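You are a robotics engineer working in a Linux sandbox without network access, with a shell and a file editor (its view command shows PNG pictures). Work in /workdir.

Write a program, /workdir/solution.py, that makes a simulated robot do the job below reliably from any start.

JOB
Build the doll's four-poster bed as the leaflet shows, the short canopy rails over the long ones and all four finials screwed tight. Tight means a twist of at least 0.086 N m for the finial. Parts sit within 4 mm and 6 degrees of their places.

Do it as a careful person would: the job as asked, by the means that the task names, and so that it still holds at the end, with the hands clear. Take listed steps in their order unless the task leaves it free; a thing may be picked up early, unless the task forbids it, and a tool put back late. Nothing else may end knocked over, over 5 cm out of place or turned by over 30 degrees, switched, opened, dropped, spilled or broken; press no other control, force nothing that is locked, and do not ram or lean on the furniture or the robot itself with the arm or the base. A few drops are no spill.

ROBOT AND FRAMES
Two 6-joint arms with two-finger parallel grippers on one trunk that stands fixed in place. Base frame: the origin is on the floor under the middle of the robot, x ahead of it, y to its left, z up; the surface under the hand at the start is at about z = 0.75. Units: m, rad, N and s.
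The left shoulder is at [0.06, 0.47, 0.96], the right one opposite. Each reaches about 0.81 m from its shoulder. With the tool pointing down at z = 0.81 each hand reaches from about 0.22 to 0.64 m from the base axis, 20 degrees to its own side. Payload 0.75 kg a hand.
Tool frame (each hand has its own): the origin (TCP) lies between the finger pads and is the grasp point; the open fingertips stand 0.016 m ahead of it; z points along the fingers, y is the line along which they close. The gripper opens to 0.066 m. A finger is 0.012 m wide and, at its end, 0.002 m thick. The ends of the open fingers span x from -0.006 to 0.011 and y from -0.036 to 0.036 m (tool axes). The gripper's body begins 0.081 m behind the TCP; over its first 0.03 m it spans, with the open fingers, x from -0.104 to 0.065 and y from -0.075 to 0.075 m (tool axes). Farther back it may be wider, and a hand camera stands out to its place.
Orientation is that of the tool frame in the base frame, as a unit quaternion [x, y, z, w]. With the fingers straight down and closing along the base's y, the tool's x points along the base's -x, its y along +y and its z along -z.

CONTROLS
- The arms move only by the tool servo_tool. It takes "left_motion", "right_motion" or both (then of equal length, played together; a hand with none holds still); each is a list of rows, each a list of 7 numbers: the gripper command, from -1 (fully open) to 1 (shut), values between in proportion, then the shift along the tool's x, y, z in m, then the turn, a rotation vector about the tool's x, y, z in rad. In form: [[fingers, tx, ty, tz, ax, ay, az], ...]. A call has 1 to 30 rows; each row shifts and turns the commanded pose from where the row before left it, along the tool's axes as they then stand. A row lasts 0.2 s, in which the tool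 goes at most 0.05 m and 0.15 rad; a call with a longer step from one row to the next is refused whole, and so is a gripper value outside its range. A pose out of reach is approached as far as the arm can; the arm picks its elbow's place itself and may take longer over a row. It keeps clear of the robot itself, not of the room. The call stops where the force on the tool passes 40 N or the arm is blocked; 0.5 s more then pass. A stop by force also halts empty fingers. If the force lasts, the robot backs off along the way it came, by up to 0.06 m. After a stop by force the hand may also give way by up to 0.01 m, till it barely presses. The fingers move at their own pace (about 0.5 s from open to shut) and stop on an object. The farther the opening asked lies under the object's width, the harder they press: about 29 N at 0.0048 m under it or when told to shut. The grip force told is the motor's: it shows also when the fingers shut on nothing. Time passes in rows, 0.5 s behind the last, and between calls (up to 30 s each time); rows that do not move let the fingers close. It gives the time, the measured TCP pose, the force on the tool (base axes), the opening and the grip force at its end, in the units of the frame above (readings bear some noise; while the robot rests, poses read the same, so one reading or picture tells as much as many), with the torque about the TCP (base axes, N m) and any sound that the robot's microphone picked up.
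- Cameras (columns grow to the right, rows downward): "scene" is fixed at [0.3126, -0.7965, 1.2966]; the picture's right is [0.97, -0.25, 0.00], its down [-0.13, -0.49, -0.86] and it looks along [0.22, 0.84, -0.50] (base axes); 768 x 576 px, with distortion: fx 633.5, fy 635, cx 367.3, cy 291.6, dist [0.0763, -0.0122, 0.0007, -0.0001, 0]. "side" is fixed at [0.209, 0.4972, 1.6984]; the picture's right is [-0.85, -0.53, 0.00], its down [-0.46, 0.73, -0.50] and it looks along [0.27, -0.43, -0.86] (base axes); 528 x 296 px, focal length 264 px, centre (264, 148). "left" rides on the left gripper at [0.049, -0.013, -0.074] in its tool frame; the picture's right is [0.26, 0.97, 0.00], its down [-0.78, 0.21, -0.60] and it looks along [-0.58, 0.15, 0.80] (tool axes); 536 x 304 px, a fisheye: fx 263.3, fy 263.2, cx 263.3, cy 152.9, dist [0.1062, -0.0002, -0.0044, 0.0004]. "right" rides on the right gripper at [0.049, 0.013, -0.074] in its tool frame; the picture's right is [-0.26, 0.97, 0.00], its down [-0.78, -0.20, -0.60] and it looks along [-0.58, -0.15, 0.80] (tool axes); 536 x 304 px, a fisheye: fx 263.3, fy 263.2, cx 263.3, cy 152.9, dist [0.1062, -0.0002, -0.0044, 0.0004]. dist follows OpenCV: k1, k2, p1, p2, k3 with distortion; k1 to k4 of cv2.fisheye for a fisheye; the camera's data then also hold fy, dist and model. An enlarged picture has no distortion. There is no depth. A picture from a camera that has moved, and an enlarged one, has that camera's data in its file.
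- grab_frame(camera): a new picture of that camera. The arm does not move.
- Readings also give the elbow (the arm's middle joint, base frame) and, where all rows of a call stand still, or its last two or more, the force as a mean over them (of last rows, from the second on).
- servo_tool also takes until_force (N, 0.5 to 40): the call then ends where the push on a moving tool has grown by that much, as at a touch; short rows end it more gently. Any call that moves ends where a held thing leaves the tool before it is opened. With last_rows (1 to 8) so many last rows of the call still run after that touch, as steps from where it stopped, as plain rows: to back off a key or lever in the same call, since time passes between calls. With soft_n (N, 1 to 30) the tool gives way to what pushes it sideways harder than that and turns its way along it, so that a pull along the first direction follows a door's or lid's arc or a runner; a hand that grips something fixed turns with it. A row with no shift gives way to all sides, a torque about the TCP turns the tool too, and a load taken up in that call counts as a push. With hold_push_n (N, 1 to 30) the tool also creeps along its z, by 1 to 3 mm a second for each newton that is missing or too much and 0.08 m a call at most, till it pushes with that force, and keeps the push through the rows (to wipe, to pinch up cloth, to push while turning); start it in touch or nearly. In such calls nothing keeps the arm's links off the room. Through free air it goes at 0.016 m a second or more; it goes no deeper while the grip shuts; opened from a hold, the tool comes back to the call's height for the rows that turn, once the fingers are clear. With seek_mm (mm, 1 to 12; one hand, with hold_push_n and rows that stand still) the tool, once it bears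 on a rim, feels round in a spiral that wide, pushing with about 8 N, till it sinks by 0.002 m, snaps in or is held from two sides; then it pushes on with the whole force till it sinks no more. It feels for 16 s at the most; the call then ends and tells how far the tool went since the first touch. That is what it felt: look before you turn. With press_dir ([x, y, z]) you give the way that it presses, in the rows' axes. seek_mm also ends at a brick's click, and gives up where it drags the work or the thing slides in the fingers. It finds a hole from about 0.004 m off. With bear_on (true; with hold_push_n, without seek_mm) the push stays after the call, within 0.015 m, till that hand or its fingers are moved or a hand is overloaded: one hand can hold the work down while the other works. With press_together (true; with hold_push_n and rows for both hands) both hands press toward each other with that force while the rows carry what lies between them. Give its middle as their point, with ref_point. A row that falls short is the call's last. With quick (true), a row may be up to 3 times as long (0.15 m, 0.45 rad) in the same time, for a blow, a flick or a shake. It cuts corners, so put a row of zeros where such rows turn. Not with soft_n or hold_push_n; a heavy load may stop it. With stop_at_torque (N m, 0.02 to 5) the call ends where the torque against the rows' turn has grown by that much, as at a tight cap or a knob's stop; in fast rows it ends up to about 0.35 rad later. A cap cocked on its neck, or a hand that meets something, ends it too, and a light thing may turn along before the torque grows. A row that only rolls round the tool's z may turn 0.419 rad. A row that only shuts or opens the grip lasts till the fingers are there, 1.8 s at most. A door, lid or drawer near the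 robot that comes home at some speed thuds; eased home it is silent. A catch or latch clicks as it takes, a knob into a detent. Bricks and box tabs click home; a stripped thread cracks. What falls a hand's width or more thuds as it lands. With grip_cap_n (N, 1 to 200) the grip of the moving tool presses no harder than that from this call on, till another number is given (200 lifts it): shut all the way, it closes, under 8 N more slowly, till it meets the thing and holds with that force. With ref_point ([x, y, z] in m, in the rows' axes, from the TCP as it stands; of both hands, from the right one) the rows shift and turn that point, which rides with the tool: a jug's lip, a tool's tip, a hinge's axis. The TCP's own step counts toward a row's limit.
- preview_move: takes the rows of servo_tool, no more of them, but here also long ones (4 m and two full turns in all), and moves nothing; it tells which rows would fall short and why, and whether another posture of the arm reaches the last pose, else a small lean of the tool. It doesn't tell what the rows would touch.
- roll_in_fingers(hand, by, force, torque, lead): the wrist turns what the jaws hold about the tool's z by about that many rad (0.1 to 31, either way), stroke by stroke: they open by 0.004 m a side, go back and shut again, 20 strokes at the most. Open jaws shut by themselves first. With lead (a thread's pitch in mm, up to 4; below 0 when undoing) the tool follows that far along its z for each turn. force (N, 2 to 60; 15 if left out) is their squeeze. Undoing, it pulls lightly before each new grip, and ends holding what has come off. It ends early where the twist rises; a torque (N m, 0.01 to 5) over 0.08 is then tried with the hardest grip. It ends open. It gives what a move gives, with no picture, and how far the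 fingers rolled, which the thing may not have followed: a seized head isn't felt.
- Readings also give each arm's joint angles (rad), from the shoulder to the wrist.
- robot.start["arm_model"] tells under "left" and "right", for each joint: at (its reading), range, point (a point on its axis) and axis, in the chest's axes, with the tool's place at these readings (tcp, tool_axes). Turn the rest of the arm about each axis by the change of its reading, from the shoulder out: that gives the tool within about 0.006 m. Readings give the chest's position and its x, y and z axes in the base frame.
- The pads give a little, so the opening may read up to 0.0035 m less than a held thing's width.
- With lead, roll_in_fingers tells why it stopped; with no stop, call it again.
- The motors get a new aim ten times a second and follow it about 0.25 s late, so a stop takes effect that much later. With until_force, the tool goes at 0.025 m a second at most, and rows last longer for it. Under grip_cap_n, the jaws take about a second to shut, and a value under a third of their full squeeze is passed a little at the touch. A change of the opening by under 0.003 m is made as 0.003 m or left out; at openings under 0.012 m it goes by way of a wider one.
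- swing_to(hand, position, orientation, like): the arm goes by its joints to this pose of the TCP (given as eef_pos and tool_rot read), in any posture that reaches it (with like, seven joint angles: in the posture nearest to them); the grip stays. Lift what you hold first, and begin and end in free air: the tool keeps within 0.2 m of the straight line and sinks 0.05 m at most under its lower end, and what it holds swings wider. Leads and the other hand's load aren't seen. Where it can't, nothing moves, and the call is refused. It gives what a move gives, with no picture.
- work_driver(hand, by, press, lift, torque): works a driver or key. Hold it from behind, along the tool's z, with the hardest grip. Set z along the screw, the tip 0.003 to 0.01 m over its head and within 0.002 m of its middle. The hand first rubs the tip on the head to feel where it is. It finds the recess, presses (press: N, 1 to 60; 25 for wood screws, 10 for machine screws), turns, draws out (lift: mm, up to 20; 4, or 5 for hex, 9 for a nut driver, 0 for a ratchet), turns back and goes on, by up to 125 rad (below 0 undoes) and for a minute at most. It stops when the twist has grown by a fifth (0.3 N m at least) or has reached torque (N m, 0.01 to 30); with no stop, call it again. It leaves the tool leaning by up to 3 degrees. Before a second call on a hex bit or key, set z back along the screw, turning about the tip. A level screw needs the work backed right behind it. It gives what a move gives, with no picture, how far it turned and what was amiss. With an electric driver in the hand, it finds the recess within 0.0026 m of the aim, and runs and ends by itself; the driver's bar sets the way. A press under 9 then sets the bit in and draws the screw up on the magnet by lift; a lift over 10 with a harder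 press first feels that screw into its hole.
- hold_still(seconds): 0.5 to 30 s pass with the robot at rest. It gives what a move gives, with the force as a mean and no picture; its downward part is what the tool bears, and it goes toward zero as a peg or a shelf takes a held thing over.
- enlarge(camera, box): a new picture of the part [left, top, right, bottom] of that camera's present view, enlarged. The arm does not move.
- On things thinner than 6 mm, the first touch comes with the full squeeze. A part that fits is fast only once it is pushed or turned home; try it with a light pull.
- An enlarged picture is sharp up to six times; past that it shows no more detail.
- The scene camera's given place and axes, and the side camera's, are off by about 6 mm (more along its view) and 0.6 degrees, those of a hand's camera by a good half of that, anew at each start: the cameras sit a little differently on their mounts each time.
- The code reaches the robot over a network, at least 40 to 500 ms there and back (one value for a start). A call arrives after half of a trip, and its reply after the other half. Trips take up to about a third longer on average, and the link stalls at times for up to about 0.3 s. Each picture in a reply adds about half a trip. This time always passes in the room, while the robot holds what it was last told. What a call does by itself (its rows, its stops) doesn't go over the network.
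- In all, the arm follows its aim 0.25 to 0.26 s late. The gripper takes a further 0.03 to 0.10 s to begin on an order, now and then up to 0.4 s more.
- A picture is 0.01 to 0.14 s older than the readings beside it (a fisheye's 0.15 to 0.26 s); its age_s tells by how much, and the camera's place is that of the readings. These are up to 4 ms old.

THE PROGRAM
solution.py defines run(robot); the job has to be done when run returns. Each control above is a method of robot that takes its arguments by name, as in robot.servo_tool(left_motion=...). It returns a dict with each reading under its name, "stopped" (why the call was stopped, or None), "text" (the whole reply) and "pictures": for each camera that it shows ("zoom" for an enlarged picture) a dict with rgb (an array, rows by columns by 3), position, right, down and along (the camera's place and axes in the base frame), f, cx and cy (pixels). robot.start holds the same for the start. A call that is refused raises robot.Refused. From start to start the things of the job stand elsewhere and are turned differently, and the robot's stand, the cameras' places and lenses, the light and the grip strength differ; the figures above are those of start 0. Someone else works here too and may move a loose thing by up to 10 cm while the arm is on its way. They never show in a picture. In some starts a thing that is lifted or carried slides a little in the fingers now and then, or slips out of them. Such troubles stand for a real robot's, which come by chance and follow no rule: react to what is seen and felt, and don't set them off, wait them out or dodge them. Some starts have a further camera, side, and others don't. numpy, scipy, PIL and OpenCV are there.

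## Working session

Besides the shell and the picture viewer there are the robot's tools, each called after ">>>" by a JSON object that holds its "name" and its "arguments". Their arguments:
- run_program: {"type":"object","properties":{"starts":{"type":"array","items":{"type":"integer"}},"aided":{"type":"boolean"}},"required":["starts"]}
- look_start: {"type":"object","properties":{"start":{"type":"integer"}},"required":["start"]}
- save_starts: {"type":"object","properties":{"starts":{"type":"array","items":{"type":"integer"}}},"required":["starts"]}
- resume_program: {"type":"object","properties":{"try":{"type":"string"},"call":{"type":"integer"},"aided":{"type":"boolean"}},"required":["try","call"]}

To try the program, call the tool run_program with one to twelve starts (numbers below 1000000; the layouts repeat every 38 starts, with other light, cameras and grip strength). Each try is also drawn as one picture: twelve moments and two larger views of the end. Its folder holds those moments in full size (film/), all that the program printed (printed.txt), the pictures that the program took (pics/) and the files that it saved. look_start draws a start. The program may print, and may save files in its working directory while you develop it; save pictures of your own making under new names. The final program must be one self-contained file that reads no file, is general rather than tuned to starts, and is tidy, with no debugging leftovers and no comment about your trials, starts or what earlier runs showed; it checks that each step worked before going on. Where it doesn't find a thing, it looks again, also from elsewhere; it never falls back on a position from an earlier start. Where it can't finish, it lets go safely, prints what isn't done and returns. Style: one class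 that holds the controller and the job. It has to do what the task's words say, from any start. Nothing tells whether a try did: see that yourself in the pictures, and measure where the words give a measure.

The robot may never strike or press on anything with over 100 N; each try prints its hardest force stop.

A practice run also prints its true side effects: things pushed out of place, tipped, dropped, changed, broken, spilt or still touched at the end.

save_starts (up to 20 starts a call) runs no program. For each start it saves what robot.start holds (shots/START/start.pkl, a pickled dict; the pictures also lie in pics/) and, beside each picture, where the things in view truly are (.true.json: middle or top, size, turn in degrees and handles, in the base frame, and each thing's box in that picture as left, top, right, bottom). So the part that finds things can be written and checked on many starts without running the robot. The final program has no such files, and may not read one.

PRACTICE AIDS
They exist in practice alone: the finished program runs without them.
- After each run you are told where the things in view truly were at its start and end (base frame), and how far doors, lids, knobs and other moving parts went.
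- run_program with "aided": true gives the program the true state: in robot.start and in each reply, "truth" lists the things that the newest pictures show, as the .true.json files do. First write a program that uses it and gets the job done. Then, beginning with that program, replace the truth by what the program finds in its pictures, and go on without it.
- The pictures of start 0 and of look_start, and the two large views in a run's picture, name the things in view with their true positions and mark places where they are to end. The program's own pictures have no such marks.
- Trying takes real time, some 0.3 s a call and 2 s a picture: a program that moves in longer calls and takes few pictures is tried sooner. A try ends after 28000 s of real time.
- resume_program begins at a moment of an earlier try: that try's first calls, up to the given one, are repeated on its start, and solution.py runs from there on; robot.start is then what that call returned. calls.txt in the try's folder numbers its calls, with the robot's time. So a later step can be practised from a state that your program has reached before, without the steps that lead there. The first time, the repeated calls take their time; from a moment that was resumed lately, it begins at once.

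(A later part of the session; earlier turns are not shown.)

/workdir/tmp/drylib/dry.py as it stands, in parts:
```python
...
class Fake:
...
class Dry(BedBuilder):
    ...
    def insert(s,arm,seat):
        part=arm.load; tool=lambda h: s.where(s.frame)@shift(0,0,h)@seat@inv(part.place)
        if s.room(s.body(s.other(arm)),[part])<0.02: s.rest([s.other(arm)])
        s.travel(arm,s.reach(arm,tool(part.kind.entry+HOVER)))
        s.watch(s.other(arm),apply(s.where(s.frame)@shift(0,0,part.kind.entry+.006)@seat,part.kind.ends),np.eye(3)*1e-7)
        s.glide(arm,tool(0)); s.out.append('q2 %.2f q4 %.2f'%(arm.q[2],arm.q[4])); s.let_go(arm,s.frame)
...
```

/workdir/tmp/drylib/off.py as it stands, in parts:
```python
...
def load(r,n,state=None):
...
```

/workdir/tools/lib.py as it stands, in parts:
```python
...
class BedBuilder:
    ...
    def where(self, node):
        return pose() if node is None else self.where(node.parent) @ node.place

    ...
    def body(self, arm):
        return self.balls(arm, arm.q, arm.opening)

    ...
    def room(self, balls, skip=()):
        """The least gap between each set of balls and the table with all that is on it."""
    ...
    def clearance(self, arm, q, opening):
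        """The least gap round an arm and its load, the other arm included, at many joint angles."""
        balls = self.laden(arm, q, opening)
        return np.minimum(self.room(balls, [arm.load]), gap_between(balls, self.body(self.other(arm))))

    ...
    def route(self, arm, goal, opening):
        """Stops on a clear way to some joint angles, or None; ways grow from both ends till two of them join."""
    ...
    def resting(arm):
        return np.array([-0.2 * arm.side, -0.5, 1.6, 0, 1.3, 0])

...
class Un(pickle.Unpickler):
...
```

>>> {"name": "run_program", "arguments": {"starts": [98,99,100,101,114,115,116,117,118,119,120,121], "aided": true}}

```text
start 98: the program ran to its end; ended at 2667 s after 1196 calls; force stops 0; side effects: none; picture: runs/037_start98/film.png
truly, at the start (base frame, m): doll bed frame middle [0.525, -0.006, 0.78], turned -90.0 degrees; bed slat middle [0.319, 0.281, 0.771], turned -87.0 degrees; bed slat middle [0.377, 0.284, 0.771], turned -87.0 degrees; bed slat middle [0.435, 0.286, 0.771], turned -87.0 degrees; bed slat middle [0.493, 0.289, 0.771], turned -87.0 degrees; doll bed headboard middle [0.45, -0.26, 0.811], turned -90.0 degrees; doll bed footboard middle [0.45, -0.35, 0.793], turned -90.0 degrees; bedpost middle [0.585, -0.221, 0.853], turned -90.0 degrees; bedpost middle [0.585, -0.277, 0.853], turned -90.0 degrees; bedpost middle [0.585, -0.333, 0.853], turned -90.0 degrees; bedpost middle [0.585, -0.389, 0.853], turned -90.0 degrees; long canopy rail middle [0.317, 0.0, 0.77], turned -90.0 degrees; short canopy rail middle [0.548, 0.292, 0.77], turned -87.0 degrees; long canopy rail middle [0.369, 0.0, 0.77], turned -90.0 degrees; short canopy rail middle [0.602, 0.294, 0.77], turned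 -87.0 degrees; finial middle [0.372, -0.171, 0.763], turned 81.0 degrees
truly, at the end (base frame, m): doll bed frame middle [0.528, -0.009, 0.78], turned -91.0 degrees; bed slat middle [0.528, -0.038, 0.805], turned 179.0 degrees; bed slat middle [0.529, 0.02, 0.805], turned 179.0 degrees; bed slat middle [0.53, 0.078, 0.805], turned -1.0 degrees; bed slat middle [0.527, -0.096, 0.805], turned 179.0 degrees; doll bed headboard middle [0.531, 0.126, 0.845], turned 89.0 degrees; doll bed footboard middle [0.525, -0.143, 0.827], turned -91.0 degrees; bedpost middle [0.451, 0.128, 0.887], turned -2.0 degrees; bedpost middle [0.445, -0.142, 0.887], turned -4.0 degrees; bedpost middle [0.605, -0.145, 0.887], turned -94.0 degrees; bedpost middle [0.611, 0.125, 0.887], turned -3.0 degrees; long canopy rail middle [0.448, -0.007, 0.962], turned -91.0 degrees; short canopy rail middle [0.525, -0.144, 0.97], turned 178.0 degrees; long canopy rail middle [0.609, -0.01, 0.962], turned -91.0 degrees; short canopy rail middle [0.531, 0.126, 0.97], turned -1.0 degrees; finial middle [0.445, -0.142, 0.987], turned 23.0 degrees

start 99: the program ran to its end; ended at 2280 s after 1210 calls; force stops 0; side effects: none; picture: runs/037_start99/film.png
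truly, at the start (base frame, m): doll bed frame middle [0.507, -0.037, 0.78], turned -86.0 degrees; bed slat middle [0.33, 0.267, 0.771], turned -95.0 degrees; bed slat middle [0.388, 0.262, 0.771], turned -95.0 degrees; bed slat middle [0.446, 0.256, 0.771], turned -95.0 degrees; bed slat middle [0.503, 0.251, 0.771], turned -95.0 degrees; doll bed headboard middle [0.452, -0.303, 0.811], turned -90.0 degrees; doll bed footboard middle [0.452, -0.393, 0.793], turned -90.0 degrees; bedpost middle [0.586, -0.263, 0.853], turned -90.0 degrees; bedpost middle [0.587, -0.319, 0.853], turned -90.0 degrees; bedpost middle [0.587, -0.375, 0.853], turned -90.0 degrees; bedpost middle [0.587, -0.431, 0.853], turned -90.0 degrees; long canopy rail middle [0.317, -0.05, 0.77], turned -90.0 degrees; short canopy rail middle [0.559, 0.246, 0.77], turned -95.0 degrees; long canopy rail middle [0.369, -0.05, 0.77], turned -90.0 degrees; short canopy rail middle [0.613, 0.241, 0.77], turned -95.0 degrees; finial middle [0.345, -0.247, 0.768], turned -98.0 degrees
truly, at the end (base frame, m): doll bed frame middle [0.506, -0.042, 0.78], turned -88.0 degrees; bed slat middle [0.503, 0.045, 0.805], turned -178.0 degrees; bed slat middle [0.505, -0.013, 0.805], turned -178.0 degrees; bed slat middle [0.51, -0.128, 0.805], turned -178.0 degrees; bed slat middle [0.507, -0.07, 0.805], turned -178.0 degrees; doll bed headboard middle [0.501, 0.093, 0.845], turned 92.0 degrees; doll bed footboard middle [0.511, -0.176, 0.827], turned -88.0 degrees; bedpost middle [0.591, -0.174, 0.888], turned -89.0 degrees; bedpost middle [0.581, 0.096, 0.887], turned -1.0 degrees; bedpost middle [0.43, -0.179, 0.888], turned 1.0 degrees; bedpost middle [0.421, 0.09, 0.887], turned -91.0 degrees; long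 canopy rail middle [0.585, -0.038, 0.962], turned -88.0 degrees; short canopy rail middle [0.5, 0.093, 0.97], turned 2.0 degrees; long canopy rail middle [0.427, -0.044, 0.962], turned -88.0 degrees; short canopy rail middle [0.511, -0.176, 0.97], turned -178.0 degrees; finial middle [0.591, -0.174, 0.987], turned -119.0 degrees

start 100: the program ran to its end; ended at 2240 s after 1170 calls; force stops 0; side effects: none; picture: runs/037_start100/film.png
truly, at the start (base frame, m): doll bed frame middle [0.52, -0.002, 0.78], turned -99.0 degrees; bed slat middle [0.325, 0.31, 0.771], turned -94.0 degrees; bed slat middle [0.382, 0.305, 0.771], turned -94.0 degrees; bed slat middle [0.44, 0.301, 0.771], turned -94.0 degrees; bed slat middle [0.498, 0.296, 0.771], turned -94.0 degrees; doll bed headboard middle [0.45, -0.26, 0.811], turned -90.0 degrees; doll bed footboard middle [0.45, -0.35, 0.793], turned -90.0 degrees; bedpost middle [0.585, -0.221, 0.853], turned -90.0 degrees; bedpost middle [0.585, -0.277, 0.853], turned -90.0 degrees; bedpost middle [0.585, -0.333, 0.853], turned -90.0 degrees; bedpost middle [0.585, -0.389, 0.853], turned -90.0 degrees; long canopy rail middle [0.312, 0.002, 0.77], turned -91.0 degrees; short canopy rail middle [0.554, 0.292, 0.77], turned -94.0 degrees; long canopy rail middle [0.364, 0.001, 0.77], turned -91.0 degrees; short canopy rail middle [0.608, 0.288, 0.77], turned -94.0 degrees; finial middle [0.29, -0.188, 0.76], turned -157.0 degrees
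truly, at the end (base frame, m): doll bed frame middle [0.522, -0.005, 0.78], turned -102.0 degrees; bed slat middle [0.528, 0.024, 0.805], turned 168.0 degrees; bed slat middle [0.54, 0.081, 0.805], turned -12.0 degrees; bed slat middle [0.516, -0.033, 0.805], turned -12.0 degrees; bed slat middle [0.504, -0.089, 0.805], turned 168.0 degrees; doll bed headboard middle [0.55, 0.128, 0.845], turned 78.0 degrees; doll bed footboard middle [0.494, -0.136, 0.827], turned -102.0 degrees; bedpost middle [0.572, -0.153, 0.887], turned -105.0 degrees; bedpost middle [0.415, -0.12, 0.887], turned -14.0 degrees; bedpost middle [0.471, 0.144, 0.887], turned -105.0 degrees; bedpost middle [0.628, 0.111, 0.887], turned -14.0 degrees; long canopy rail middle [0.443, 0.012, 0.962], turned -102.0 degrees; short canopy rail middle [0.493, -0.136, 0.97], turned 168.0 degrees; long canopy rail middle [0.6, -0.021, 0.962], turned -102.0 degrees; short canopy rail middle [0.551, 0.128, 0.97], turned -12.0 degrees; finial middle [0.415, -0.12, 0.987], turned 119.0 degrees

start 101: the program ran to its end; ended at 2552 s after 1344 calls; force stops 0; side effects: none; picture: runs/037_start101/film.png
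truly, at the start (base frame, m): doll bed frame middle [0.544, 0.026, 0.78], turned 93.0 degrees; bed slat middle [0.329, 0.31, 0.771], turned -87.0 degrees; bed slat middle [0.387, 0.314, 0.771], turned -87.0 degrees; bed slat middle [0.445, 0.317, 0.771], turned -87.0 degrees; bed slat middle [0.503, 0.321, 0.771], turned -87.0 degrees; doll bed headboard middle [0.45, -0.26, 0.811], turned -90.0 degrees; doll bed footboard middle [0.45, -0.35, 0.793], turned -90.0 degrees; bedpost middle [0.585, -0.221, 0.853], turned -90.0 degrees; bedpost middle [0.585, -0.277, 0.853], turned -90.0 degrees; bedpost middle [0.585, -0.333, 0.853], turned -90.0 degrees; bedpost middle [0.585, -0.389, 0.853], turned -90.0 degrees; long canopy rail middle [0.313, -0.009, 0.77], turned -88.0 degrees; short canopy rail middle [0.559, 0.324, 0.77], turned -87.0 degrees; long canopy rail middle [0.365, -0.008, 0.77], turned -88.0 degrees; short canopy rail middle [0.613, 0.327, 0.77], turned -87.0 degrees; finial middle [0.372, -0.226, 0.768], turned 135.0 degrees
truly, at the end (base frame, m): doll bed frame middle [0.525, 0.022, 0.78], turned 83.0 degrees; bed slat middle [0.529, 0.051, 0.805], turned 172.0 degrees; bed slat middle [0.536, 0.108, 0.805], turned -7.0 degrees; bed slat middle [0.513, -0.064, 0.805], turned -7.0 degrees; bed slat middle [0.521, -0.007, 0.805], turned -7.0 degrees; doll bed headboard middle [0.542, 0.155, 0.845], turned 83.0 degrees; doll bed footboard middle [0.507, -0.113, 0.827], turned -98.0 degrees; bedpost middle [0.428, -0.102, 0.887], turned -100.0 degrees; bedpost middle [0.622, 0.145, 0.888], turned -10.0 degrees; bedpost middle [0.587, -0.123, 0.887], turned -100.0 degrees; bedpost middle [0.463, 0.166, 0.888], turned -100.0 degrees; long canopy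 rail middle [0.603, 0.012, 0.962], turned -97.0 degrees; short canopy rail middle [0.507, -0.111, 0.97], turned 173.0 degrees; long canopy rail middle [0.446, 0.032, 0.962], turned -97.0 degrees; short canopy rail middle [0.542, 0.156, 0.97], turned -7.0 degrees; finial middle [0.428, -0.102, 0.987], turned -158.0 degrees

start 114: the program ran to its end; ended at 2256 s after 1079 calls; force stops 0; side effects: none; picture: runs/037_start114/film.png
truly, at the start (base frame, m): doll bed frame middle [0.512, 0.051, 0.78], turned -94.0 degrees; bed slat middle [0.326, 0.361, 0.771], turned -94.0 degrees; bed slat middle [0.384, 0.357, 0.771], turned -94.0 degrees; bed slat middle [0.442, 0.353, 0.771], turned -94.0 degrees; bed slat middle [0.5, 0.349, 0.771], turned -94.0 degrees; doll bed headboard middle [0.45, -0.21, 0.811], turned -90.0 degrees; doll bed footboard middle [0.45, -0.3, 0.793], turned -90.0 degrees; bedpost middle [0.585, -0.171, 0.853], turned -90.0 degrees; bedpost middle [0.585, -0.227, 0.853], turned -90.0 degrees; bedpost middle [0.585, -0.283, 0.853], turned -90.0 degrees; bedpost middle [0.585, -0.339, 0.853], turned -90.0 degrees; long canopy rail middle [0.305, 0.044, 0.77], turned -94.0 degrees; short canopy rail middle [0.556, 0.345, 0.77], turned -94.0 degrees; long canopy rail middle [0.356, 0.04, 0.77], turned -94.0 degrees; short canopy rail middle [0.61, 0.341, 0.77], turned -94.0 degrees; finial middle [0.335, -0.171, 0.771], turned -90.0 degrees
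truly, at the end (base frame, m): doll bed frame middle [0.512, 0.046, 0.78], turned -97.0 degrees; bed slat middle [0.508, 0.017, 0.805], turned 173.0 degrees; bed slat middle [0.522, 0.133, 0.805], turned -7.0 degrees; bed slat middle [0.515, 0.075, 0.805], turned -7.0 degrees; bed slat middle [0.501, -0.04, 0.805], turned -7.0 degrees; doll bed headboard middle [0.528, 0.181, 0.845], turned 83.0 degrees; doll bed footboard middle [0.495, -0.087, 0.827], turned -97.0 degrees; bedpost middle [0.575, -0.097, 0.887], turned -100.0 degrees; bedpost middle [0.607, 0.171, 0.887], turned 171.0 degrees; bedpost middle [0.415, -0.078, 0.887], turned -9.0 degrees; bedpost middle [0.449, 0.19, 0.887], turned -100.0 degrees; long canopy rail middle [0.591, 0.037, 0.962], turned -97.0 degrees; short canopy rail middle [0.528, 0.181, 0.97], turned -7.0 degrees; long canopy rail middle [0.431, 0.057, 0.962], turned -97.0 degrees; short canopy rail middle [0.495, -0.087, 0.97], turned 173.0 degrees; finial middle [0.607, 0.171, 0.987], turned -111.0 degrees

start 115: the program ran to its end; ended at 2576 s after 1191 calls; force stops 0; side effects: none; picture: runs/037_start115/film.png
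truly, at the start (base frame, m): doll bed frame middle [0.523, -0.042, 0.78], turned -94.0 degrees; bed slat middle [0.328, 0.24, 0.771], turned -88.0 degrees; bed slat middle [0.386, 0.242, 0.771], turned -88.0 degrees; bed slat middle [0.444, 0.245, 0.771], turned -88.0 degrees; bed slat middle [0.502, 0.247, 0.771], turned -88.0 degrees; doll bed headboard middle [0.45, -0.31, 0.811], turned -90.0 degrees; doll bed footboard middle [0.45, -0.4, 0.793], turned -90.0 degrees; bedpost middle [0.585, -0.271, 0.853], turned -90.0 degrees; bedpost middle [0.585, -0.327, 0.853], turned -90.0 degrees; bedpost middle [0.585, -0.383, 0.853], turned -90.0 degrees; bedpost middle [0.585, -0.439, 0.853], turned -90.0 degrees; long canopy rail middle [0.306, -0.05, 0.77], turned -90.0 degrees; short canopy rail middle [0.557, 0.249, 0.77], turned -88.0 degrees; long canopy rail middle [0.358, -0.05, 0.77], turned -90.0 degrees; short canopy rail middle [0.611, 0.252, 0.77], turned -88.0 degrees; finial middle [0.407, -0.194, 0.76], turned -104.0 degrees
truly, at the end (base frame, m): doll bed frame middle [0.527, -0.037, 0.78], turned -93.0 degrees; bed slat middle [0.529, -0.009, 0.805], turned 177.0 degrees; bed slat middle [0.532, 0.049, 0.805], turned -3.0 degrees; bed slat middle [0.522, -0.124, 0.805], turned -4.0 degrees; bed slat middle [0.525, -0.066, 0.805], turned 177.0 degrees; doll bed headboard middle [0.535, 0.097, 0.845], turned 87.0 degrees; doll bed footboard middle [0.519, -0.172, 0.827], turned -93.0 degrees; bedpost middle [0.455, 0.102, 0.887], turned -6.0 degrees; bedpost middle [0.439, -0.167, 0.887], turned -7.0 degrees; bedpost middle [0.598, -0.177, 0.887], turned -96.0 degrees; bedpost middle [0.615, 0.093, 0.887], turned -97.0 degrees; long canopy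 rail middle [0.447, -0.033, 0.962], turned -93.0 degrees; short canopy rail middle [0.519, -0.173, 0.97], turned 176.0 degrees; long canopy rail middle [0.606, -0.042, 0.962], turned -93.0 degrees; short canopy rail middle [0.535, 0.097, 0.97], turned -4.0 degrees; finial middle [0.439, -0.167, 0.987], turned -93.0 degrees

start 116: the program ran to its end; ended at 2274 s after 1143 calls; force stops 0; side effects: none; picture: runs/037_start116/film.png
truly, at the start (base frame, m): doll bed frame middle [0.519, -0.052, 0.78], turned -85.0 degrees; bed slat middle [0.321, 0.245, 0.771], turned -90.0 degrees; bed slat middle [0.379, 0.245, 0.771], turned -90.0 degrees; bed slat middle [0.437, 0.245, 0.771], turned -90.0 degrees; bed slat middle [0.495, 0.245, 0.771], turned -90.0 degrees; doll bed headboard middle [0.45, -0.31, 0.811], turned -90.0 degrees; doll bed footboard middle [0.45, -0.4, 0.793], turned -90.0 degrees; bedpost middle [0.585, -0.271, 0.853], turned -90.0 degrees; bedpost middle [0.585, -0.327, 0.853], turned -90.0 degrees; bedpost middle [0.585, -0.383, 0.853], turned -90.0 degrees; bedpost middle [0.585, -0.439, 0.853], turned -90.0 degrees; long canopy rail middle [0.32, -0.047, 0.77], turned -93.0 degrees; short canopy rail middle [0.551, 0.245, 0.77], turned -90.0 degrees; long canopy rail middle [0.372, -0.05, 0.77], turned -93.0 degrees; short canopy rail middle [0.605, 0.245, 0.77], turned -90.0 degrees; finial middle [0.291, -0.241, 0.76], turned -108.0 degrees
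truly, at the end (base frame, m): doll bed frame middle [0.523, -0.049, 0.78], turned -86.0 degrees; bed slat middle [0.521, -0.02, 0.805], turned -176.0 degrees; bed slat middle [0.518, 0.038, 0.805], turned -176.0 degrees; bed slat middle [0.525, -0.078, 0.805], turned -176.0 degrees; bed slat middle [0.529, -0.135, 0.805], turned -176.0 degrees; doll bed headboard middle [0.514, 0.086, 0.845], turned 94.0 degrees; doll bed footboard middle [0.532, -0.183, 0.827], turned -86.0 degrees; bedpost middle [0.612, -0.178, 0.887], turned -88.0 degrees; bedpost middle [0.452, -0.189, 0.887], turned 1.0 degrees; bedpost middle [0.434, 0.08, 0.887], turned -177.0 degrees; bedpost middle [0.594, 0.091, 0.887], turned -90.0 degrees; long canopy rail middle [0.603, -0.043, 0.962], turned -86.0 degrees; short canopy rail middle [0.531, -0.183, 0.97], turned -176.0 degrees; long canopy rail middle [0.444, -0.054, 0.962], turned -86.0 degrees; short canopy rail middle [0.514, 0.086, 0.97], turned 4.0 degrees; finial middle [0.452, -0.189, 0.987], turned -124.0 degrees

start 117: the program ran to its end; ended at 2292 s after 1110 calls; force stops 0; side effects: none; picture: runs/037_start117/film.png
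truly, at the start (base frame, m): doll bed frame middle [0.514, -0.069, 0.78], turned -88.0 degrees; bed slat middle [0.319, 0.235, 0.771], turned -87.0 degrees; bed slat middle [0.376, 0.238, 0.771], turned -87.0 degrees; bed slat middle [0.434, 0.242, 0.771], turned -87.0 degrees; bed slat middle [0.492, 0.245, 0.771], turned -87.0 degrees; doll bed headboard middle [0.45, -0.31, 0.811], turned -90.0 degrees; doll bed footboard middle [0.45, -0.4, 0.793], turned -90.0 degrees; bedpost middle [0.585, -0.271, 0.853], turned -90.0 degrees; bedpost middle [0.585, -0.327, 0.853], turned -90.0 degrees; bedpost middle [0.585, -0.383, 0.853], turned -90.0 degrees; bedpost middle [0.585, -0.439, 0.853], turned -90.0 degrees; long canopy rail middle [0.31, -0.054, 0.77], turned -95.0 degrees; short canopy rail middle [0.548, 0.249, 0.77], turned -87.0 degrees; long canopy rail middle [0.361, -0.059, 0.77], turned -95.0 degrees; short canopy rail middle [0.602, 0.252, 0.77], turned -87.0 degrees; finial middle [0.307, -0.25, 0.768], turned 55.0 degrees
truly, at the end (base frame, m): doll bed frame middle [0.52, -0.071, 0.78], turned -90.0 degrees; bed slat middle [0.52, -0.042, 0.805], turned 180.0 degrees; bed slat middle [0.521, 0.016, 0.805], turned 180.0 degrees; bed slat middle [0.52, -0.158, 0.805], turned 0.0 degrees; bed slat middle [0.52, -0.1, 0.805], turned 0.0 degrees; doll bed headboard middle [0.521, 0.064, 0.845], turned 90.0 degrees; doll bed footboard middle [0.519, -0.206, 0.827], turned -90.0 degrees; bedpost middle [0.439, -0.205, 0.887], turned -93.0 degrees; bedpost middle [0.599, -0.207, 0.887], turned 176.0 degrees; bedpost middle [0.441, 0.064, 0.887], turned 177.0 degrees; bedpost middle [0.601, 0.063, 0.887], turned -93.0 degrees; long canopy rail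 middle [0.44, -0.07, 0.962], turned -91.0 degrees; short canopy rail middle [0.519, -0.206, 0.97], turned 179.0 degrees; long canopy rail middle [0.599, -0.071, 0.962], turned -90.0 degrees; short canopy rail middle [0.52, 0.064, 0.97], turned 0.0 degrees; finial middle [0.601, 0.063, 0.987], turned -151.0 degrees

start 118: the program ran to its end; ended at 2290 s after 1252 calls; force stops 0; side effects: none; picture: runs/037_start118/film.png
truly, at the start (base frame, m): doll bed frame middle [0.528, 0.052, 0.78], turned 92.0 degrees; bed slat middle [0.319, 0.356, 0.771], turned -94.0 degrees; bed slat middle [0.376, 0.351, 0.771], turned -94.0 degrees; bed slat middle [0.434, 0.347, 0.771], turned -94.0 degrees; bed slat middle [0.492, 0.342, 0.771], turned -94.0 degrees; doll bed headboard middle [0.45, -0.21, 0.811], turned -90.0 degrees; doll bed footboard middle [0.45, -0.3, 0.793], turned -90.0 degrees; bedpost middle [0.585, -0.171, 0.853], turned -90.0 degrees; bedpost middle [0.585, -0.227, 0.853], turned -90.0 degrees; bedpost middle [0.585, -0.283, 0.853], turned -90.0 degrees; bedpost middle [0.585, -0.339, 0.853], turned -90.0 degrees; long canopy rail middle [0.31, 0.044, 0.77], turned -94.0 degrees; short canopy rail middle [0.548, 0.338, 0.77], turned -94.0 degrees; long canopy rail middle [0.362, 0.04, 0.77], turned -94.0 degrees; short canopy rail middle [0.602, 0.334, 0.77], turned -94.0 degrees; finial middle [0.335, -0.171, 0.771], turned -90.0 degrees
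truly, at the end (base frame, m): doll bed frame middle [0.532, 0.053, 0.78], turned 91.0 degrees; bed slat middle [0.531, 0.083, 0.805], turned -179.0 degrees; bed slat middle [0.533, 0.024, 0.805], turned -179.0 degrees; bed slat middle [0.53, 0.14, 0.805], turned 1.0 degrees; bed slat middle [0.534, -0.033, 0.805], turned -179.0 degrees; doll bed headboard middle [0.529, 0.188, 0.845], turned 91.0 degrees; doll bed footboard middle [0.535, -0.082, 0.827], turned -89.0 degrees; bedpost middle [0.455, -0.083, 0.887], turned -92.0 degrees; bedpost middle [0.615, -0.08, 0.887], turned -92.0 degrees; bedpost middle [0.609, 0.19, 0.887], turned -2.0 degrees; bedpost middle [0.449, 0.187, 0.887], turned -91.0 degrees; long canopy rail middle [0.611, 0.055, 0.962], turned -89.0 degrees; short canopy rail middle [0.529, 0.189, 0.97], turned 1.0 degrees; long canopy rail middle [0.452, 0.052, 0.962], turned -89.0 degrees; short canopy rail middle [0.535, -0.082, 0.97], turned -179.0 degrees; finial middle [0.609, 0.19, 0.987], turned 10.0 degrees

start 119: the program ran to its end; ended at 2297 s after 1171 calls; force stops 0; side effects: none; picture: runs/037_start119/film.png
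truly, at the start (base frame, m): doll bed frame middle [0.516, 0.106, 0.78], turned -84.0 degrees; bed slat middle [0.325, 0.406, 0.771], turned -93.0 degrees; bed slat middle [0.383, 0.403, 0.771], turned -93.0 degrees; bed slat middle [0.441, 0.4, 0.771], turned -93.0 degrees; bed slat middle [0.499, 0.397, 0.771], turned -93.0 degrees; doll bed headboard middle [0.45, -0.16, 0.811], turned -90.0 degrees; doll bed footboard middle [0.45, -0.25, 0.793], turned -90.0 degrees; bedpost middle [0.585, -0.121, 0.853], turned -90.0 degrees; bedpost middle [0.585, -0.177, 0.853], turned -90.0 degrees; bedpost middle [0.585, -0.233, 0.853], turned -90.0 degrees; bedpost middle [0.585, -0.289, 0.853], turned -90.0 degrees; long canopy rail middle [0.314, 0.094, 0.77], turned -89.0 degrees; short canopy rail middle [0.555, 0.394, 0.77], turned -93.0 degrees; long canopy rail middle [0.366, 0.094, 0.77], turned -89.0 degrees; short canopy rail middle [0.609, 0.391, 0.77], turned -93.0 degrees; finial middle [0.335, -0.121, 0.771], turned -90.0 degrees
truly, at the end (base frame, m): doll bed frame middle [0.525, 0.104, 0.78], turned -87.0 degrees; bed slat middle [0.529, 0.016, 0.805], turned -177.0 degrees; bed slat middle [0.526, 0.074, 0.805], turned -177.0 degrees; bed slat middle [0.521, 0.19, 0.805], turned 3.0 degrees; bed slat middle [0.524, 0.132, 0.805], turned 3.0 degrees; doll bed headboard middle [0.518, 0.238, 0.845], turned 93.0 degrees; doll bed footboard middle [0.532, -0.031, 0.827], turned 93.0 degrees; bedpost middle [0.451, -0.035, 0.887], turned -89.0 degrees; bedpost middle [0.611, -0.027, 0.888], turned -180.0 degrees; bedpost middle [0.598, 0.242, 0.888], turned 0.0 degrees; bedpost middle [0.438, 0.234, 0.888], turned 0.0 degrees; long canopy rail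 middle [0.605, 0.108, 0.962], turned -87.0 degrees; short canopy rail middle [0.517, 0.238, 0.97], turned 3.0 degrees; long canopy rail middle [0.444, 0.1, 0.962], turned -87.0 degrees; short canopy rail middle [0.531, -0.032, 0.97], turned -177.0 degrees; finial middle [0.598, 0.242, 0.987], turned -69.0 degrees

start 120: the program ran to its end; ended at 2437 s after 1278 calls; force stops 0; side effects: none; picture: runs/037_start120/film.png
truly, at the start (base frame, m): doll bed frame middle [0.512, -0.042, 0.78], turned -93.0 degrees; bed slat middle [0.329, 0.27, 0.771], turned -94.0 degrees; bed slat middle [0.387, 0.266, 0.771], turned -94.0 degrees; bed slat middle [0.445, 0.262, 0.771], turned -94.0 degrees; bed slat middle [0.503, 0.257, 0.771], turned -94.0 degrees; doll bed headboard middle [0.455, -0.297, 0.811], turned -89.0 degrees; doll bed footboard middle [0.456, -0.387, 0.793], turned -89.0 degrees; bedpost middle [0.59, -0.257, 0.853], turned -89.0 degrees; bedpost middle [0.59, -0.313, 0.853], turned -89.0 degrees; bedpost middle [0.591, -0.369, 0.853], turned -89.0 degrees; bedpost middle [0.592, -0.425, 0.853], turned -89.0 degrees; long canopy rail middle [0.317, -0.05, 0.77], turned -90.0 degrees; short canopy rail middle [0.558, 0.253, 0.77], turned -94.0 degrees; long canopy rail middle [0.369, -0.05, 0.77], turned -90.0 degrees; short canopy rail middle [0.612, 0.249, 0.77], turned -94.0 degrees; finial middle [0.289, -0.248, 0.76], turned 154.0 degrees
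truly, at the end (base frame, m): doll bed frame middle [0.512, -0.043, 0.78], turned -95.0 degrees; bed slat middle [0.52, 0.043, 0.805], turned 175.0 degrees; bed slat middle [0.515, -0.014, 0.805], turned 175.0 degrees; bed slat middle [0.51, -0.071, 0.805], turned -5.0 degrees; bed slat middle [0.505, -0.129, 0.805], turned 175.0 degrees; doll bed headboard middle [0.523, 0.091, 0.845], turned 85.0 degrees; doll bed footboard middle [0.5, -0.177, 0.827], turned -95.0 degrees; bedpost middle [0.58, -0.184, 0.887], turned -8.0 degrees; bedpost middle [0.421, -0.17, 0.887], turned -97.0 degrees; bedpost middle [0.444, 0.099, 0.887], turned -98.0 degrees; bedpost middle [0.603, 0.085, 0.887], turned -98.0 degrees; long canopy rail middle [0.432, -0.035, 0.962], turned -95.0 degrees; short canopy rail middle [0.524, 0.092, 0.97], turned -5.0 degrees; long canopy rail middle [0.591, -0.05, 0.962], turned -95.0 degrees; short canopy rail middle [0.501, -0.177, 0.97], turned 175.0 degrees; finial middle [0.421, -0.17, 0.987], turned 99.0 degrees

start 121: the program ran to its end; ended at 2284 s after 1089 calls; force stops 0; side effects: none; picture: runs/037_start121/film.png
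truly, at the start (base frame, m): doll bed frame middle [0.502, 0.06, 0.78], turned -92.0 degrees; bed slat middle [0.325, 0.378, 0.771], turned -96.0 degrees; bed slat middle [0.383, 0.372, 0.771], turned -96.0 degrees; bed slat middle [0.44, 0.366, 0.771], turned -96.0 degrees; bed slat middle [0.498, 0.36, 0.771], turned -96.0 degrees; doll bed headboard middle [0.45, -0.21, 0.811], turned -90.0 degrees; doll bed footboard middle [0.45, -0.3, 0.793], turned -90.0 degrees; bedpost middle [0.585, -0.171, 0.853], turned -90.0 degrees; bedpost middle [0.585, -0.227, 0.853], turned -90.0 degrees; bedpost middle [0.585, -0.283, 0.853], turned -90.0 degrees; bedpost middle [0.585, -0.339, 0.853], turned -90.0 degrees; long canopy rail middle [0.309, 0.056, 0.77], turned -87.0 degrees; short canopy rail middle [0.554, 0.354, 0.77], turned -96.0 degrees; long canopy rail middle [0.361, 0.059, 0.77], turned -87.0 degrees; short canopy rail middle [0.608, 0.349, 0.77], turned -96.0 degrees; finial middle [0.346, -0.153, 0.768], turned -16.0 degrees
truly, at the end (base frame, m): doll bed frame middle [0.504, 0.058, 0.78], turned -95.0 degrees; bed slat middle [0.501, 0.029, 0.805], turned 175.0 degrees; bed slat middle [0.511, 0.145, 0.805], turned -5.0 degrees; bed slat middle [0.506, 0.086, 0.805], turned -5.0 degrees; bed slat middle [0.496, -0.029, 0.805], turned -5.0 degrees; doll bed headboard middle [0.515, 0.192, 0.845], turned 85.0 degrees; doll bed footboard middle [0.492, -0.077, 0.827], turned -95.0 degrees; bedpost middle [0.412, -0.07, 0.887], turned -8.0 degrees; bedpost middle [0.572, -0.083, 0.887], turned -98.0 degrees; bedpost middle [0.595, 0.185, 0.887], turned 173.0 degrees; bedpost middle [0.435, 0.199, 0.887], turned -96.0 degrees; long canopy rail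 middle [0.423, 0.065, 0.962], turned -95.0 degrees; short canopy rail middle [0.515, 0.192, 0.97], turned -5.0 degrees; long canopy rail middle [0.583, 0.051, 0.962], turned -95.0 degrees; short canopy rail middle [0.492, -0.077, 0.97], turned 175.0 degrees; finial middle [0.595, 0.185, 0.987], turned 81.0 degrees
```

```bash
cd /workdir; grep -c calls tmp/dry1.log; grep -v "^[0-9]" tmp/dry1.log | cut -c1-330 | head -60; grep NONE tmp/dry1.log; pgrep -f dry.py
```

```text
95
  31 11 long rail pick l(-35,0,11 t0 w18) LONG! 272 fetch/pick/pick/travel/travel q2 1.09 q4 1.51 2.8s
  46 9 post pick r(0,0,72 t35 w19) LONG! 355 <module>/insert/travel/travel q2 1.69 q4 0.98 1.3s
  47 14 finial pick r(0,0,20 t0 w21) down [40. -5.] up1 pick l(6,4,17 t45 w21) FAIL the left arm finds no clear way fetch/pick/pick/travel/travel 10.8s
  78 14 finial pick r(-10,0,9 t90 w21) down [33. -2.] up-0 pick l(-8,0,15 t55 w21) LONG! 435 fetch/pick/pick/travel/travel q2 1.49 q4 0.52 10.1s
  106 8 post pick r(0,0,72 t35 w19) LONG! 418 <module>/insert/watch/travel/travel q2 1.04 q4 0.96 2.5s
```

```bash
cd /workdir && ls st 2>/dev/null; cat > tmp/a4.py <<'E'
import sys; sys.path.insert(0,'/workdir/tools')
from dry import *
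d=Dry.__new__(Dry); d.__dict__.update(Un(open(glob.glob('/workdir/**/dry47_14.pkl',recursive=True)[0],'rb')).load()); d.robot=Fake(None); d.out=[]
np.set_printoptions(precision=2)
for a in d.arms: print(a.name,a.q,d.where(a.tool)[:3,3],d.room(d.body(a)),d.clearance(a,a.q,a.opening))
for a in d.arms: print(a.name, d.route(a,d.resting(a),a.opening))
E
python3 tmp/a4.py
```

```text
left [-0.52  0.71  0.75 -0.95  1.16 -0.93] [0.53 0.03 1.09] 0.03 0.03
right [ 0.9   0.84  1.06 -0.    1.25 -0.37] [ 0.4  -0.04  0.82] 0.013251802292124738 0.013251802292124738
left [array([-0.52,  0.71,  0.75, -0.95,  1.16, -0.93]), array([-0.2, -0.5,  1.6,  0. ,  1.3,  0. ])]
right [array([ 0.9 ,  0.84,  1.06, -0.  ,  1.25, -0.37]), array([ 1.05,  0.82,  1.01, -0.  ,  1.44,  0.05]), array([ 0.2, -0.5,  1.6,  0. ,  1.3,  0. ])]
```

```bash
cd /workdir && python3 - <<'E'
import pickle,glob,collections,re
import numpy as np
for p in sorted(glob.glob('/workdir/runs/03[67]*/rec.pkl')):
    f=open(p,'rb'); n,nm,k,r=pickle.load(f); T0=r['truth']; out=set(); txt=collections.Counter(); fmax=0
    while True:
        try: n,nm,k,r=pickle.load(f)
        except EOFError: break
        if n<80:
            for t in r.get('truth') or []:
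                d=min([np.linalg.norm(np.subtract(t['centre'],u['centre'])) for u in T0 if u['name']==t['name']],default=-1)
                if d>0.003: out.add((t['name'],round(d*1e3)))
        if nm=='servo_tool':
            fmax=max(fmax,*(np.linalg.norm(r[a+'_contact_force']) for a in ('left','right')))
            for l in r['text'].split('\n'):
                if not l.startswith(('left_','right_','chest','clock','stops so')) and 'joints allow' not in l: txt[l[:60]]+=1
    print(p[14:-8],sorted(out),dict(txt),round(fmax))
E
```

```text
036_start58 [] {'right hand out of reach, approached as far as the arm can: r': 1} 30
036_start59 [] {'the left wrist leant on something, up to 10 N': 1, 'heard: thud, thud': 1} 30
036_start60 [] {} 29
036_start61 [] {} 31
036_start62 [] {} 31
036_start63 [] {} 29
036_start94 [] {'stopped in row 13 (left hand): the held thing left the tool;': 1} 28
036_start95 [] {'stopped in row 5 (right hand): the held thing left the tool;': 1} 28
036_start96 [] {'stopped in row 2 (right hand): the force on the tool passed ': 1} 31
036_start97 [] {'stopped in row 6 (right hand): the held thing left the tool;': 1} 29
037_start100 [] {} 28
037_start101 [] {} 31
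037_start114 [] {} 30
037_start115 [] {} 30
037_start116 [] {} 31
037_start117 [] {} 31
037_start118 [] {} 30
037_start119 [] {} 30
037_start120 [] {} 30
037_start121 [] {} 26
037_start98 [] {} 29
037_start99 [] {} 32
```

```bash
cd /workdir && ls && du -sh runs && df -h . | tail -1 && grep -n "def set_down" -A45 src/75*.py
```

```text
__pycache__
dev
keep
ov
pics
runs
shots
solution.py
src
st
start0
tmp
tools
3.9G	runs
/dev/vda        252G  5.4G   76G   7% /
100:    def set_down(self, arm, place):
101-        part = arm.load
102-        self.travel(arm, self.reach(arm, shift(0, 0, HOVER) @ place @ inv(part.place)))
103-        self.inspect([arm], self.where(arm.tool)[:3, 3], [*self.trays, part])
104-        self.glide(arm, shift(0, 0, -MM) @ place @ inv(part.place), pace=0.004, free=False)
105-        self.let_go(arm, None)
106-        self.assume(part, None, place, (3, 3, 0.4, 99, 99, 999), inv(pose(place[:3, :3])))
107-
108-    def put_aside(self, arm):
109-        """Lays what a hand holds down on a free spot."""
110-        for _ in range(5):
111-            way = self.aside(arm.load, arm, self.present_grip(arm))
112-            if way and np.isfinite(way.cost):
113-                return self.set_down(arm, way.place)
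114-        raise RuntimeError(f'there is no room to put the {arm.load.kind.name} down')
115-
116-    def shove(self, part):
117-        """Pushes a part that no hand can take a little way with the shut fingertips; it has to be found again."""
118-        way = min(self.pushes(part), key=lambda way: way.cost, default=None)
119-        if way:
120-            self.travel(way.arm, self.reach(way.arm, way.start @ BACK), MM)
121-            self.settle(way.arm, way.start, 1.5 * MM)
122-            self.lose(part)
123-            self.glide(way.arm, way.end, pace=0.004, free=False)
124-            self.glide(way.arm, way.end @ BACK)
125-
126-    def fetch(self, parts, seats):
127-        """Gets one of some parts into a hand so that it can go into a seat; gives the arm and that seat."""
128-        for moves in range(8):
129-            plan = min((self.plan(part, seats, 3 * moves) for part in list(filter(self.holder, parts)) or parts),
130-                       key=lambda plan: plan.cost + COVERED * (self.crowding(plan.part, 0.006) > 0))
131-            if not np.isfinite(plan.cost):
132-                continue
133-            if not plan.arm.load:
134-                self.pick(plan.arm, plan.part, plan.given)
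135-            elif hasattr(plan, 'seat'):
136-                return plan.arm, plan.seat
137-            elif plan.taker:
138-                self.hand_over(plan.arm, plan.taker, plan.part, plan.taken, plan.place)
139-            else:
140-                self.set_down(plan.arm, plan.place)
141-        if self.holder(plan.part):
142-            self.put_aside(plan.arm)
143-        elif not np.isfinite(plan.cost):
144-            self.shove(plan.part)
145-        raise RuntimeError(f'no grip brings the {plan.part.kind.name} to its place')
```

```bash
cd /workdir && grep -n "def rest" -A30 src/*.py && grep -n "set_down\|self.rest(" src/*.py && cat tools/mk.sh
```

```text
src/30_belief.py:116:    def restore(self, snapshot):
src/30_belief.py-117-        covariance, places, offsets = snapshot
src/30_belief.py-118-        self.covariance = covariance.copy()
src/30_belief.py-119-        for node, place in zip(self.nodes, places):
src/30_belief.py-120-            node.place = place
src/30_belief.py-121-        for arm, arm.offsets in zip(self.arms, offsets):
src/30_belief.py-122-            self.pose_joints(arm)
src/30_belief.py-123-
src/30_belief.py-124-    @staticmethod
src/30_belief.py-125-    def pose_joints(arm):
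src/30_belief.py-126-        arm.joints.place, arm.joints.screws = links(arm.q + arm.offsets)[-1], screws(arm.q + arm.offsets)
src/30_belief.py-127-
src/30_belief.py-128-    def read(self, reply):
src/30_belief.py-129-        """Takes in the readings of a reply; the tool's pose refines the coarser joint angles."""
src/30_belief.py-130-        for arm in self.arms:
src/30_belief.py-131-            q = np.delete(reply[f'{arm.name}_joint angles'], 2) * arm.signs
src/30_belief.py-132-            tool = pose(Rotation.from_quat(reply[f'{arm.name}_tool_rot']).as_matrix(),
src/30_belief.py-133-                        reply[f'{arm.name}_eef_pos'] - arm.shoulder)
src/30_belief.py-134-            rates, miss = screws(q) / READING_NOISE[:, None], twist(inv(links(q)[-1]) @ tool) / READING_NOISE
src/30_belief.py-135-            q += np.linalg.solve(rates.T @ rates + np.eye(6) / 0.0006 ** 2, rates.T @ miss)
src/30_belief.py-136-            fresh = min(1, np.abs(q - arm.q).max() / 0.1)
src/30_belief.py-137-            if fresh > 0.02:
src/30_belief.py-138-                kept = np.sqrt(1 - fresh)
src/30_belief.py-139-                self.covariance[arm.tool.states] *= kept
src/30_belief.py-140-                self.covariance[:, arm.tool.states] *= kept
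src/30_belief.py-141-                self.covariance[arm.tool.states, arm.tool.states] += fresh * np.diag(POSTURE_NOISE ** 2)
src/30_belief.py-142-                arm.tool.place = nudge(kept * twist(arm.tool.place))
src/30_belief.py-143-            arm.q, arm.opening = q, reply[f'{arm.name}_opening']
src/30_belief.py-144-            if arm.aim is None:
src/30_belief.py-145-                arm.aim = q + RESTING_LEAD
src/30_belief.py-146-            self.pose_joints(arm)
--
src/50_moving.py:200:    def rest(self, arms=None):
src/50_moving.py-201-        for arm in arms or self.arms:
src/50_moving.py-202-            if np.abs(arm.q - self.resting(arm)).max() > 0.05:
src/50_moving.py-203-                self.travel(arm, self.resting(arm))
src/50_moving.py-204-
src/50_moving.py-205-    @staticmethod
src/50_moving.py:206:    def resting(arm):
src/50_moving.py-207-        return np.array([-0.2 * arm.side, -0.5, 1.6, 0, 1.3, 0])
src/60_survey.py:184:        self.rest()
src/60_survey.py:189:            self.rest()
src/60_survey.py:197:            self.rest()
src/75_handling.py:94:            return self.rest([taker])
src/75_handling.py:100:    def set_down(self, arm, place):
src/75_handling.py:113:                return self.set_down(arm, way.place)
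src/75_handling.py:140:                self.set_down(plan.arm, plan.place)
src/76_fitting.py:98:            self.rest([self.other(arm)])
src/77_screwing.py:52:        self.rest([self.other(arm)])
src/80_job.py:57:        self.rest([arm])
src/80_job.py:69:        self.rest()
src/80_job.py:93:        self.rest()
#!/bin/sh
# tools/mk.sh [dev/script.py]  -> solution.py (final if no script)
cd /workdir
if [ -n "$1" ]; then cat $(ls src/*.py | grep -v 90_run) dev/harness.py "$@" > solution.py; else cat src/*.py > solution.py; fi
cat $(ls src/*.py | grep -v 90_run) dev/harness.py > tools/lib.py
python3 -m py_compile solution.py && wc -l solution.py
```

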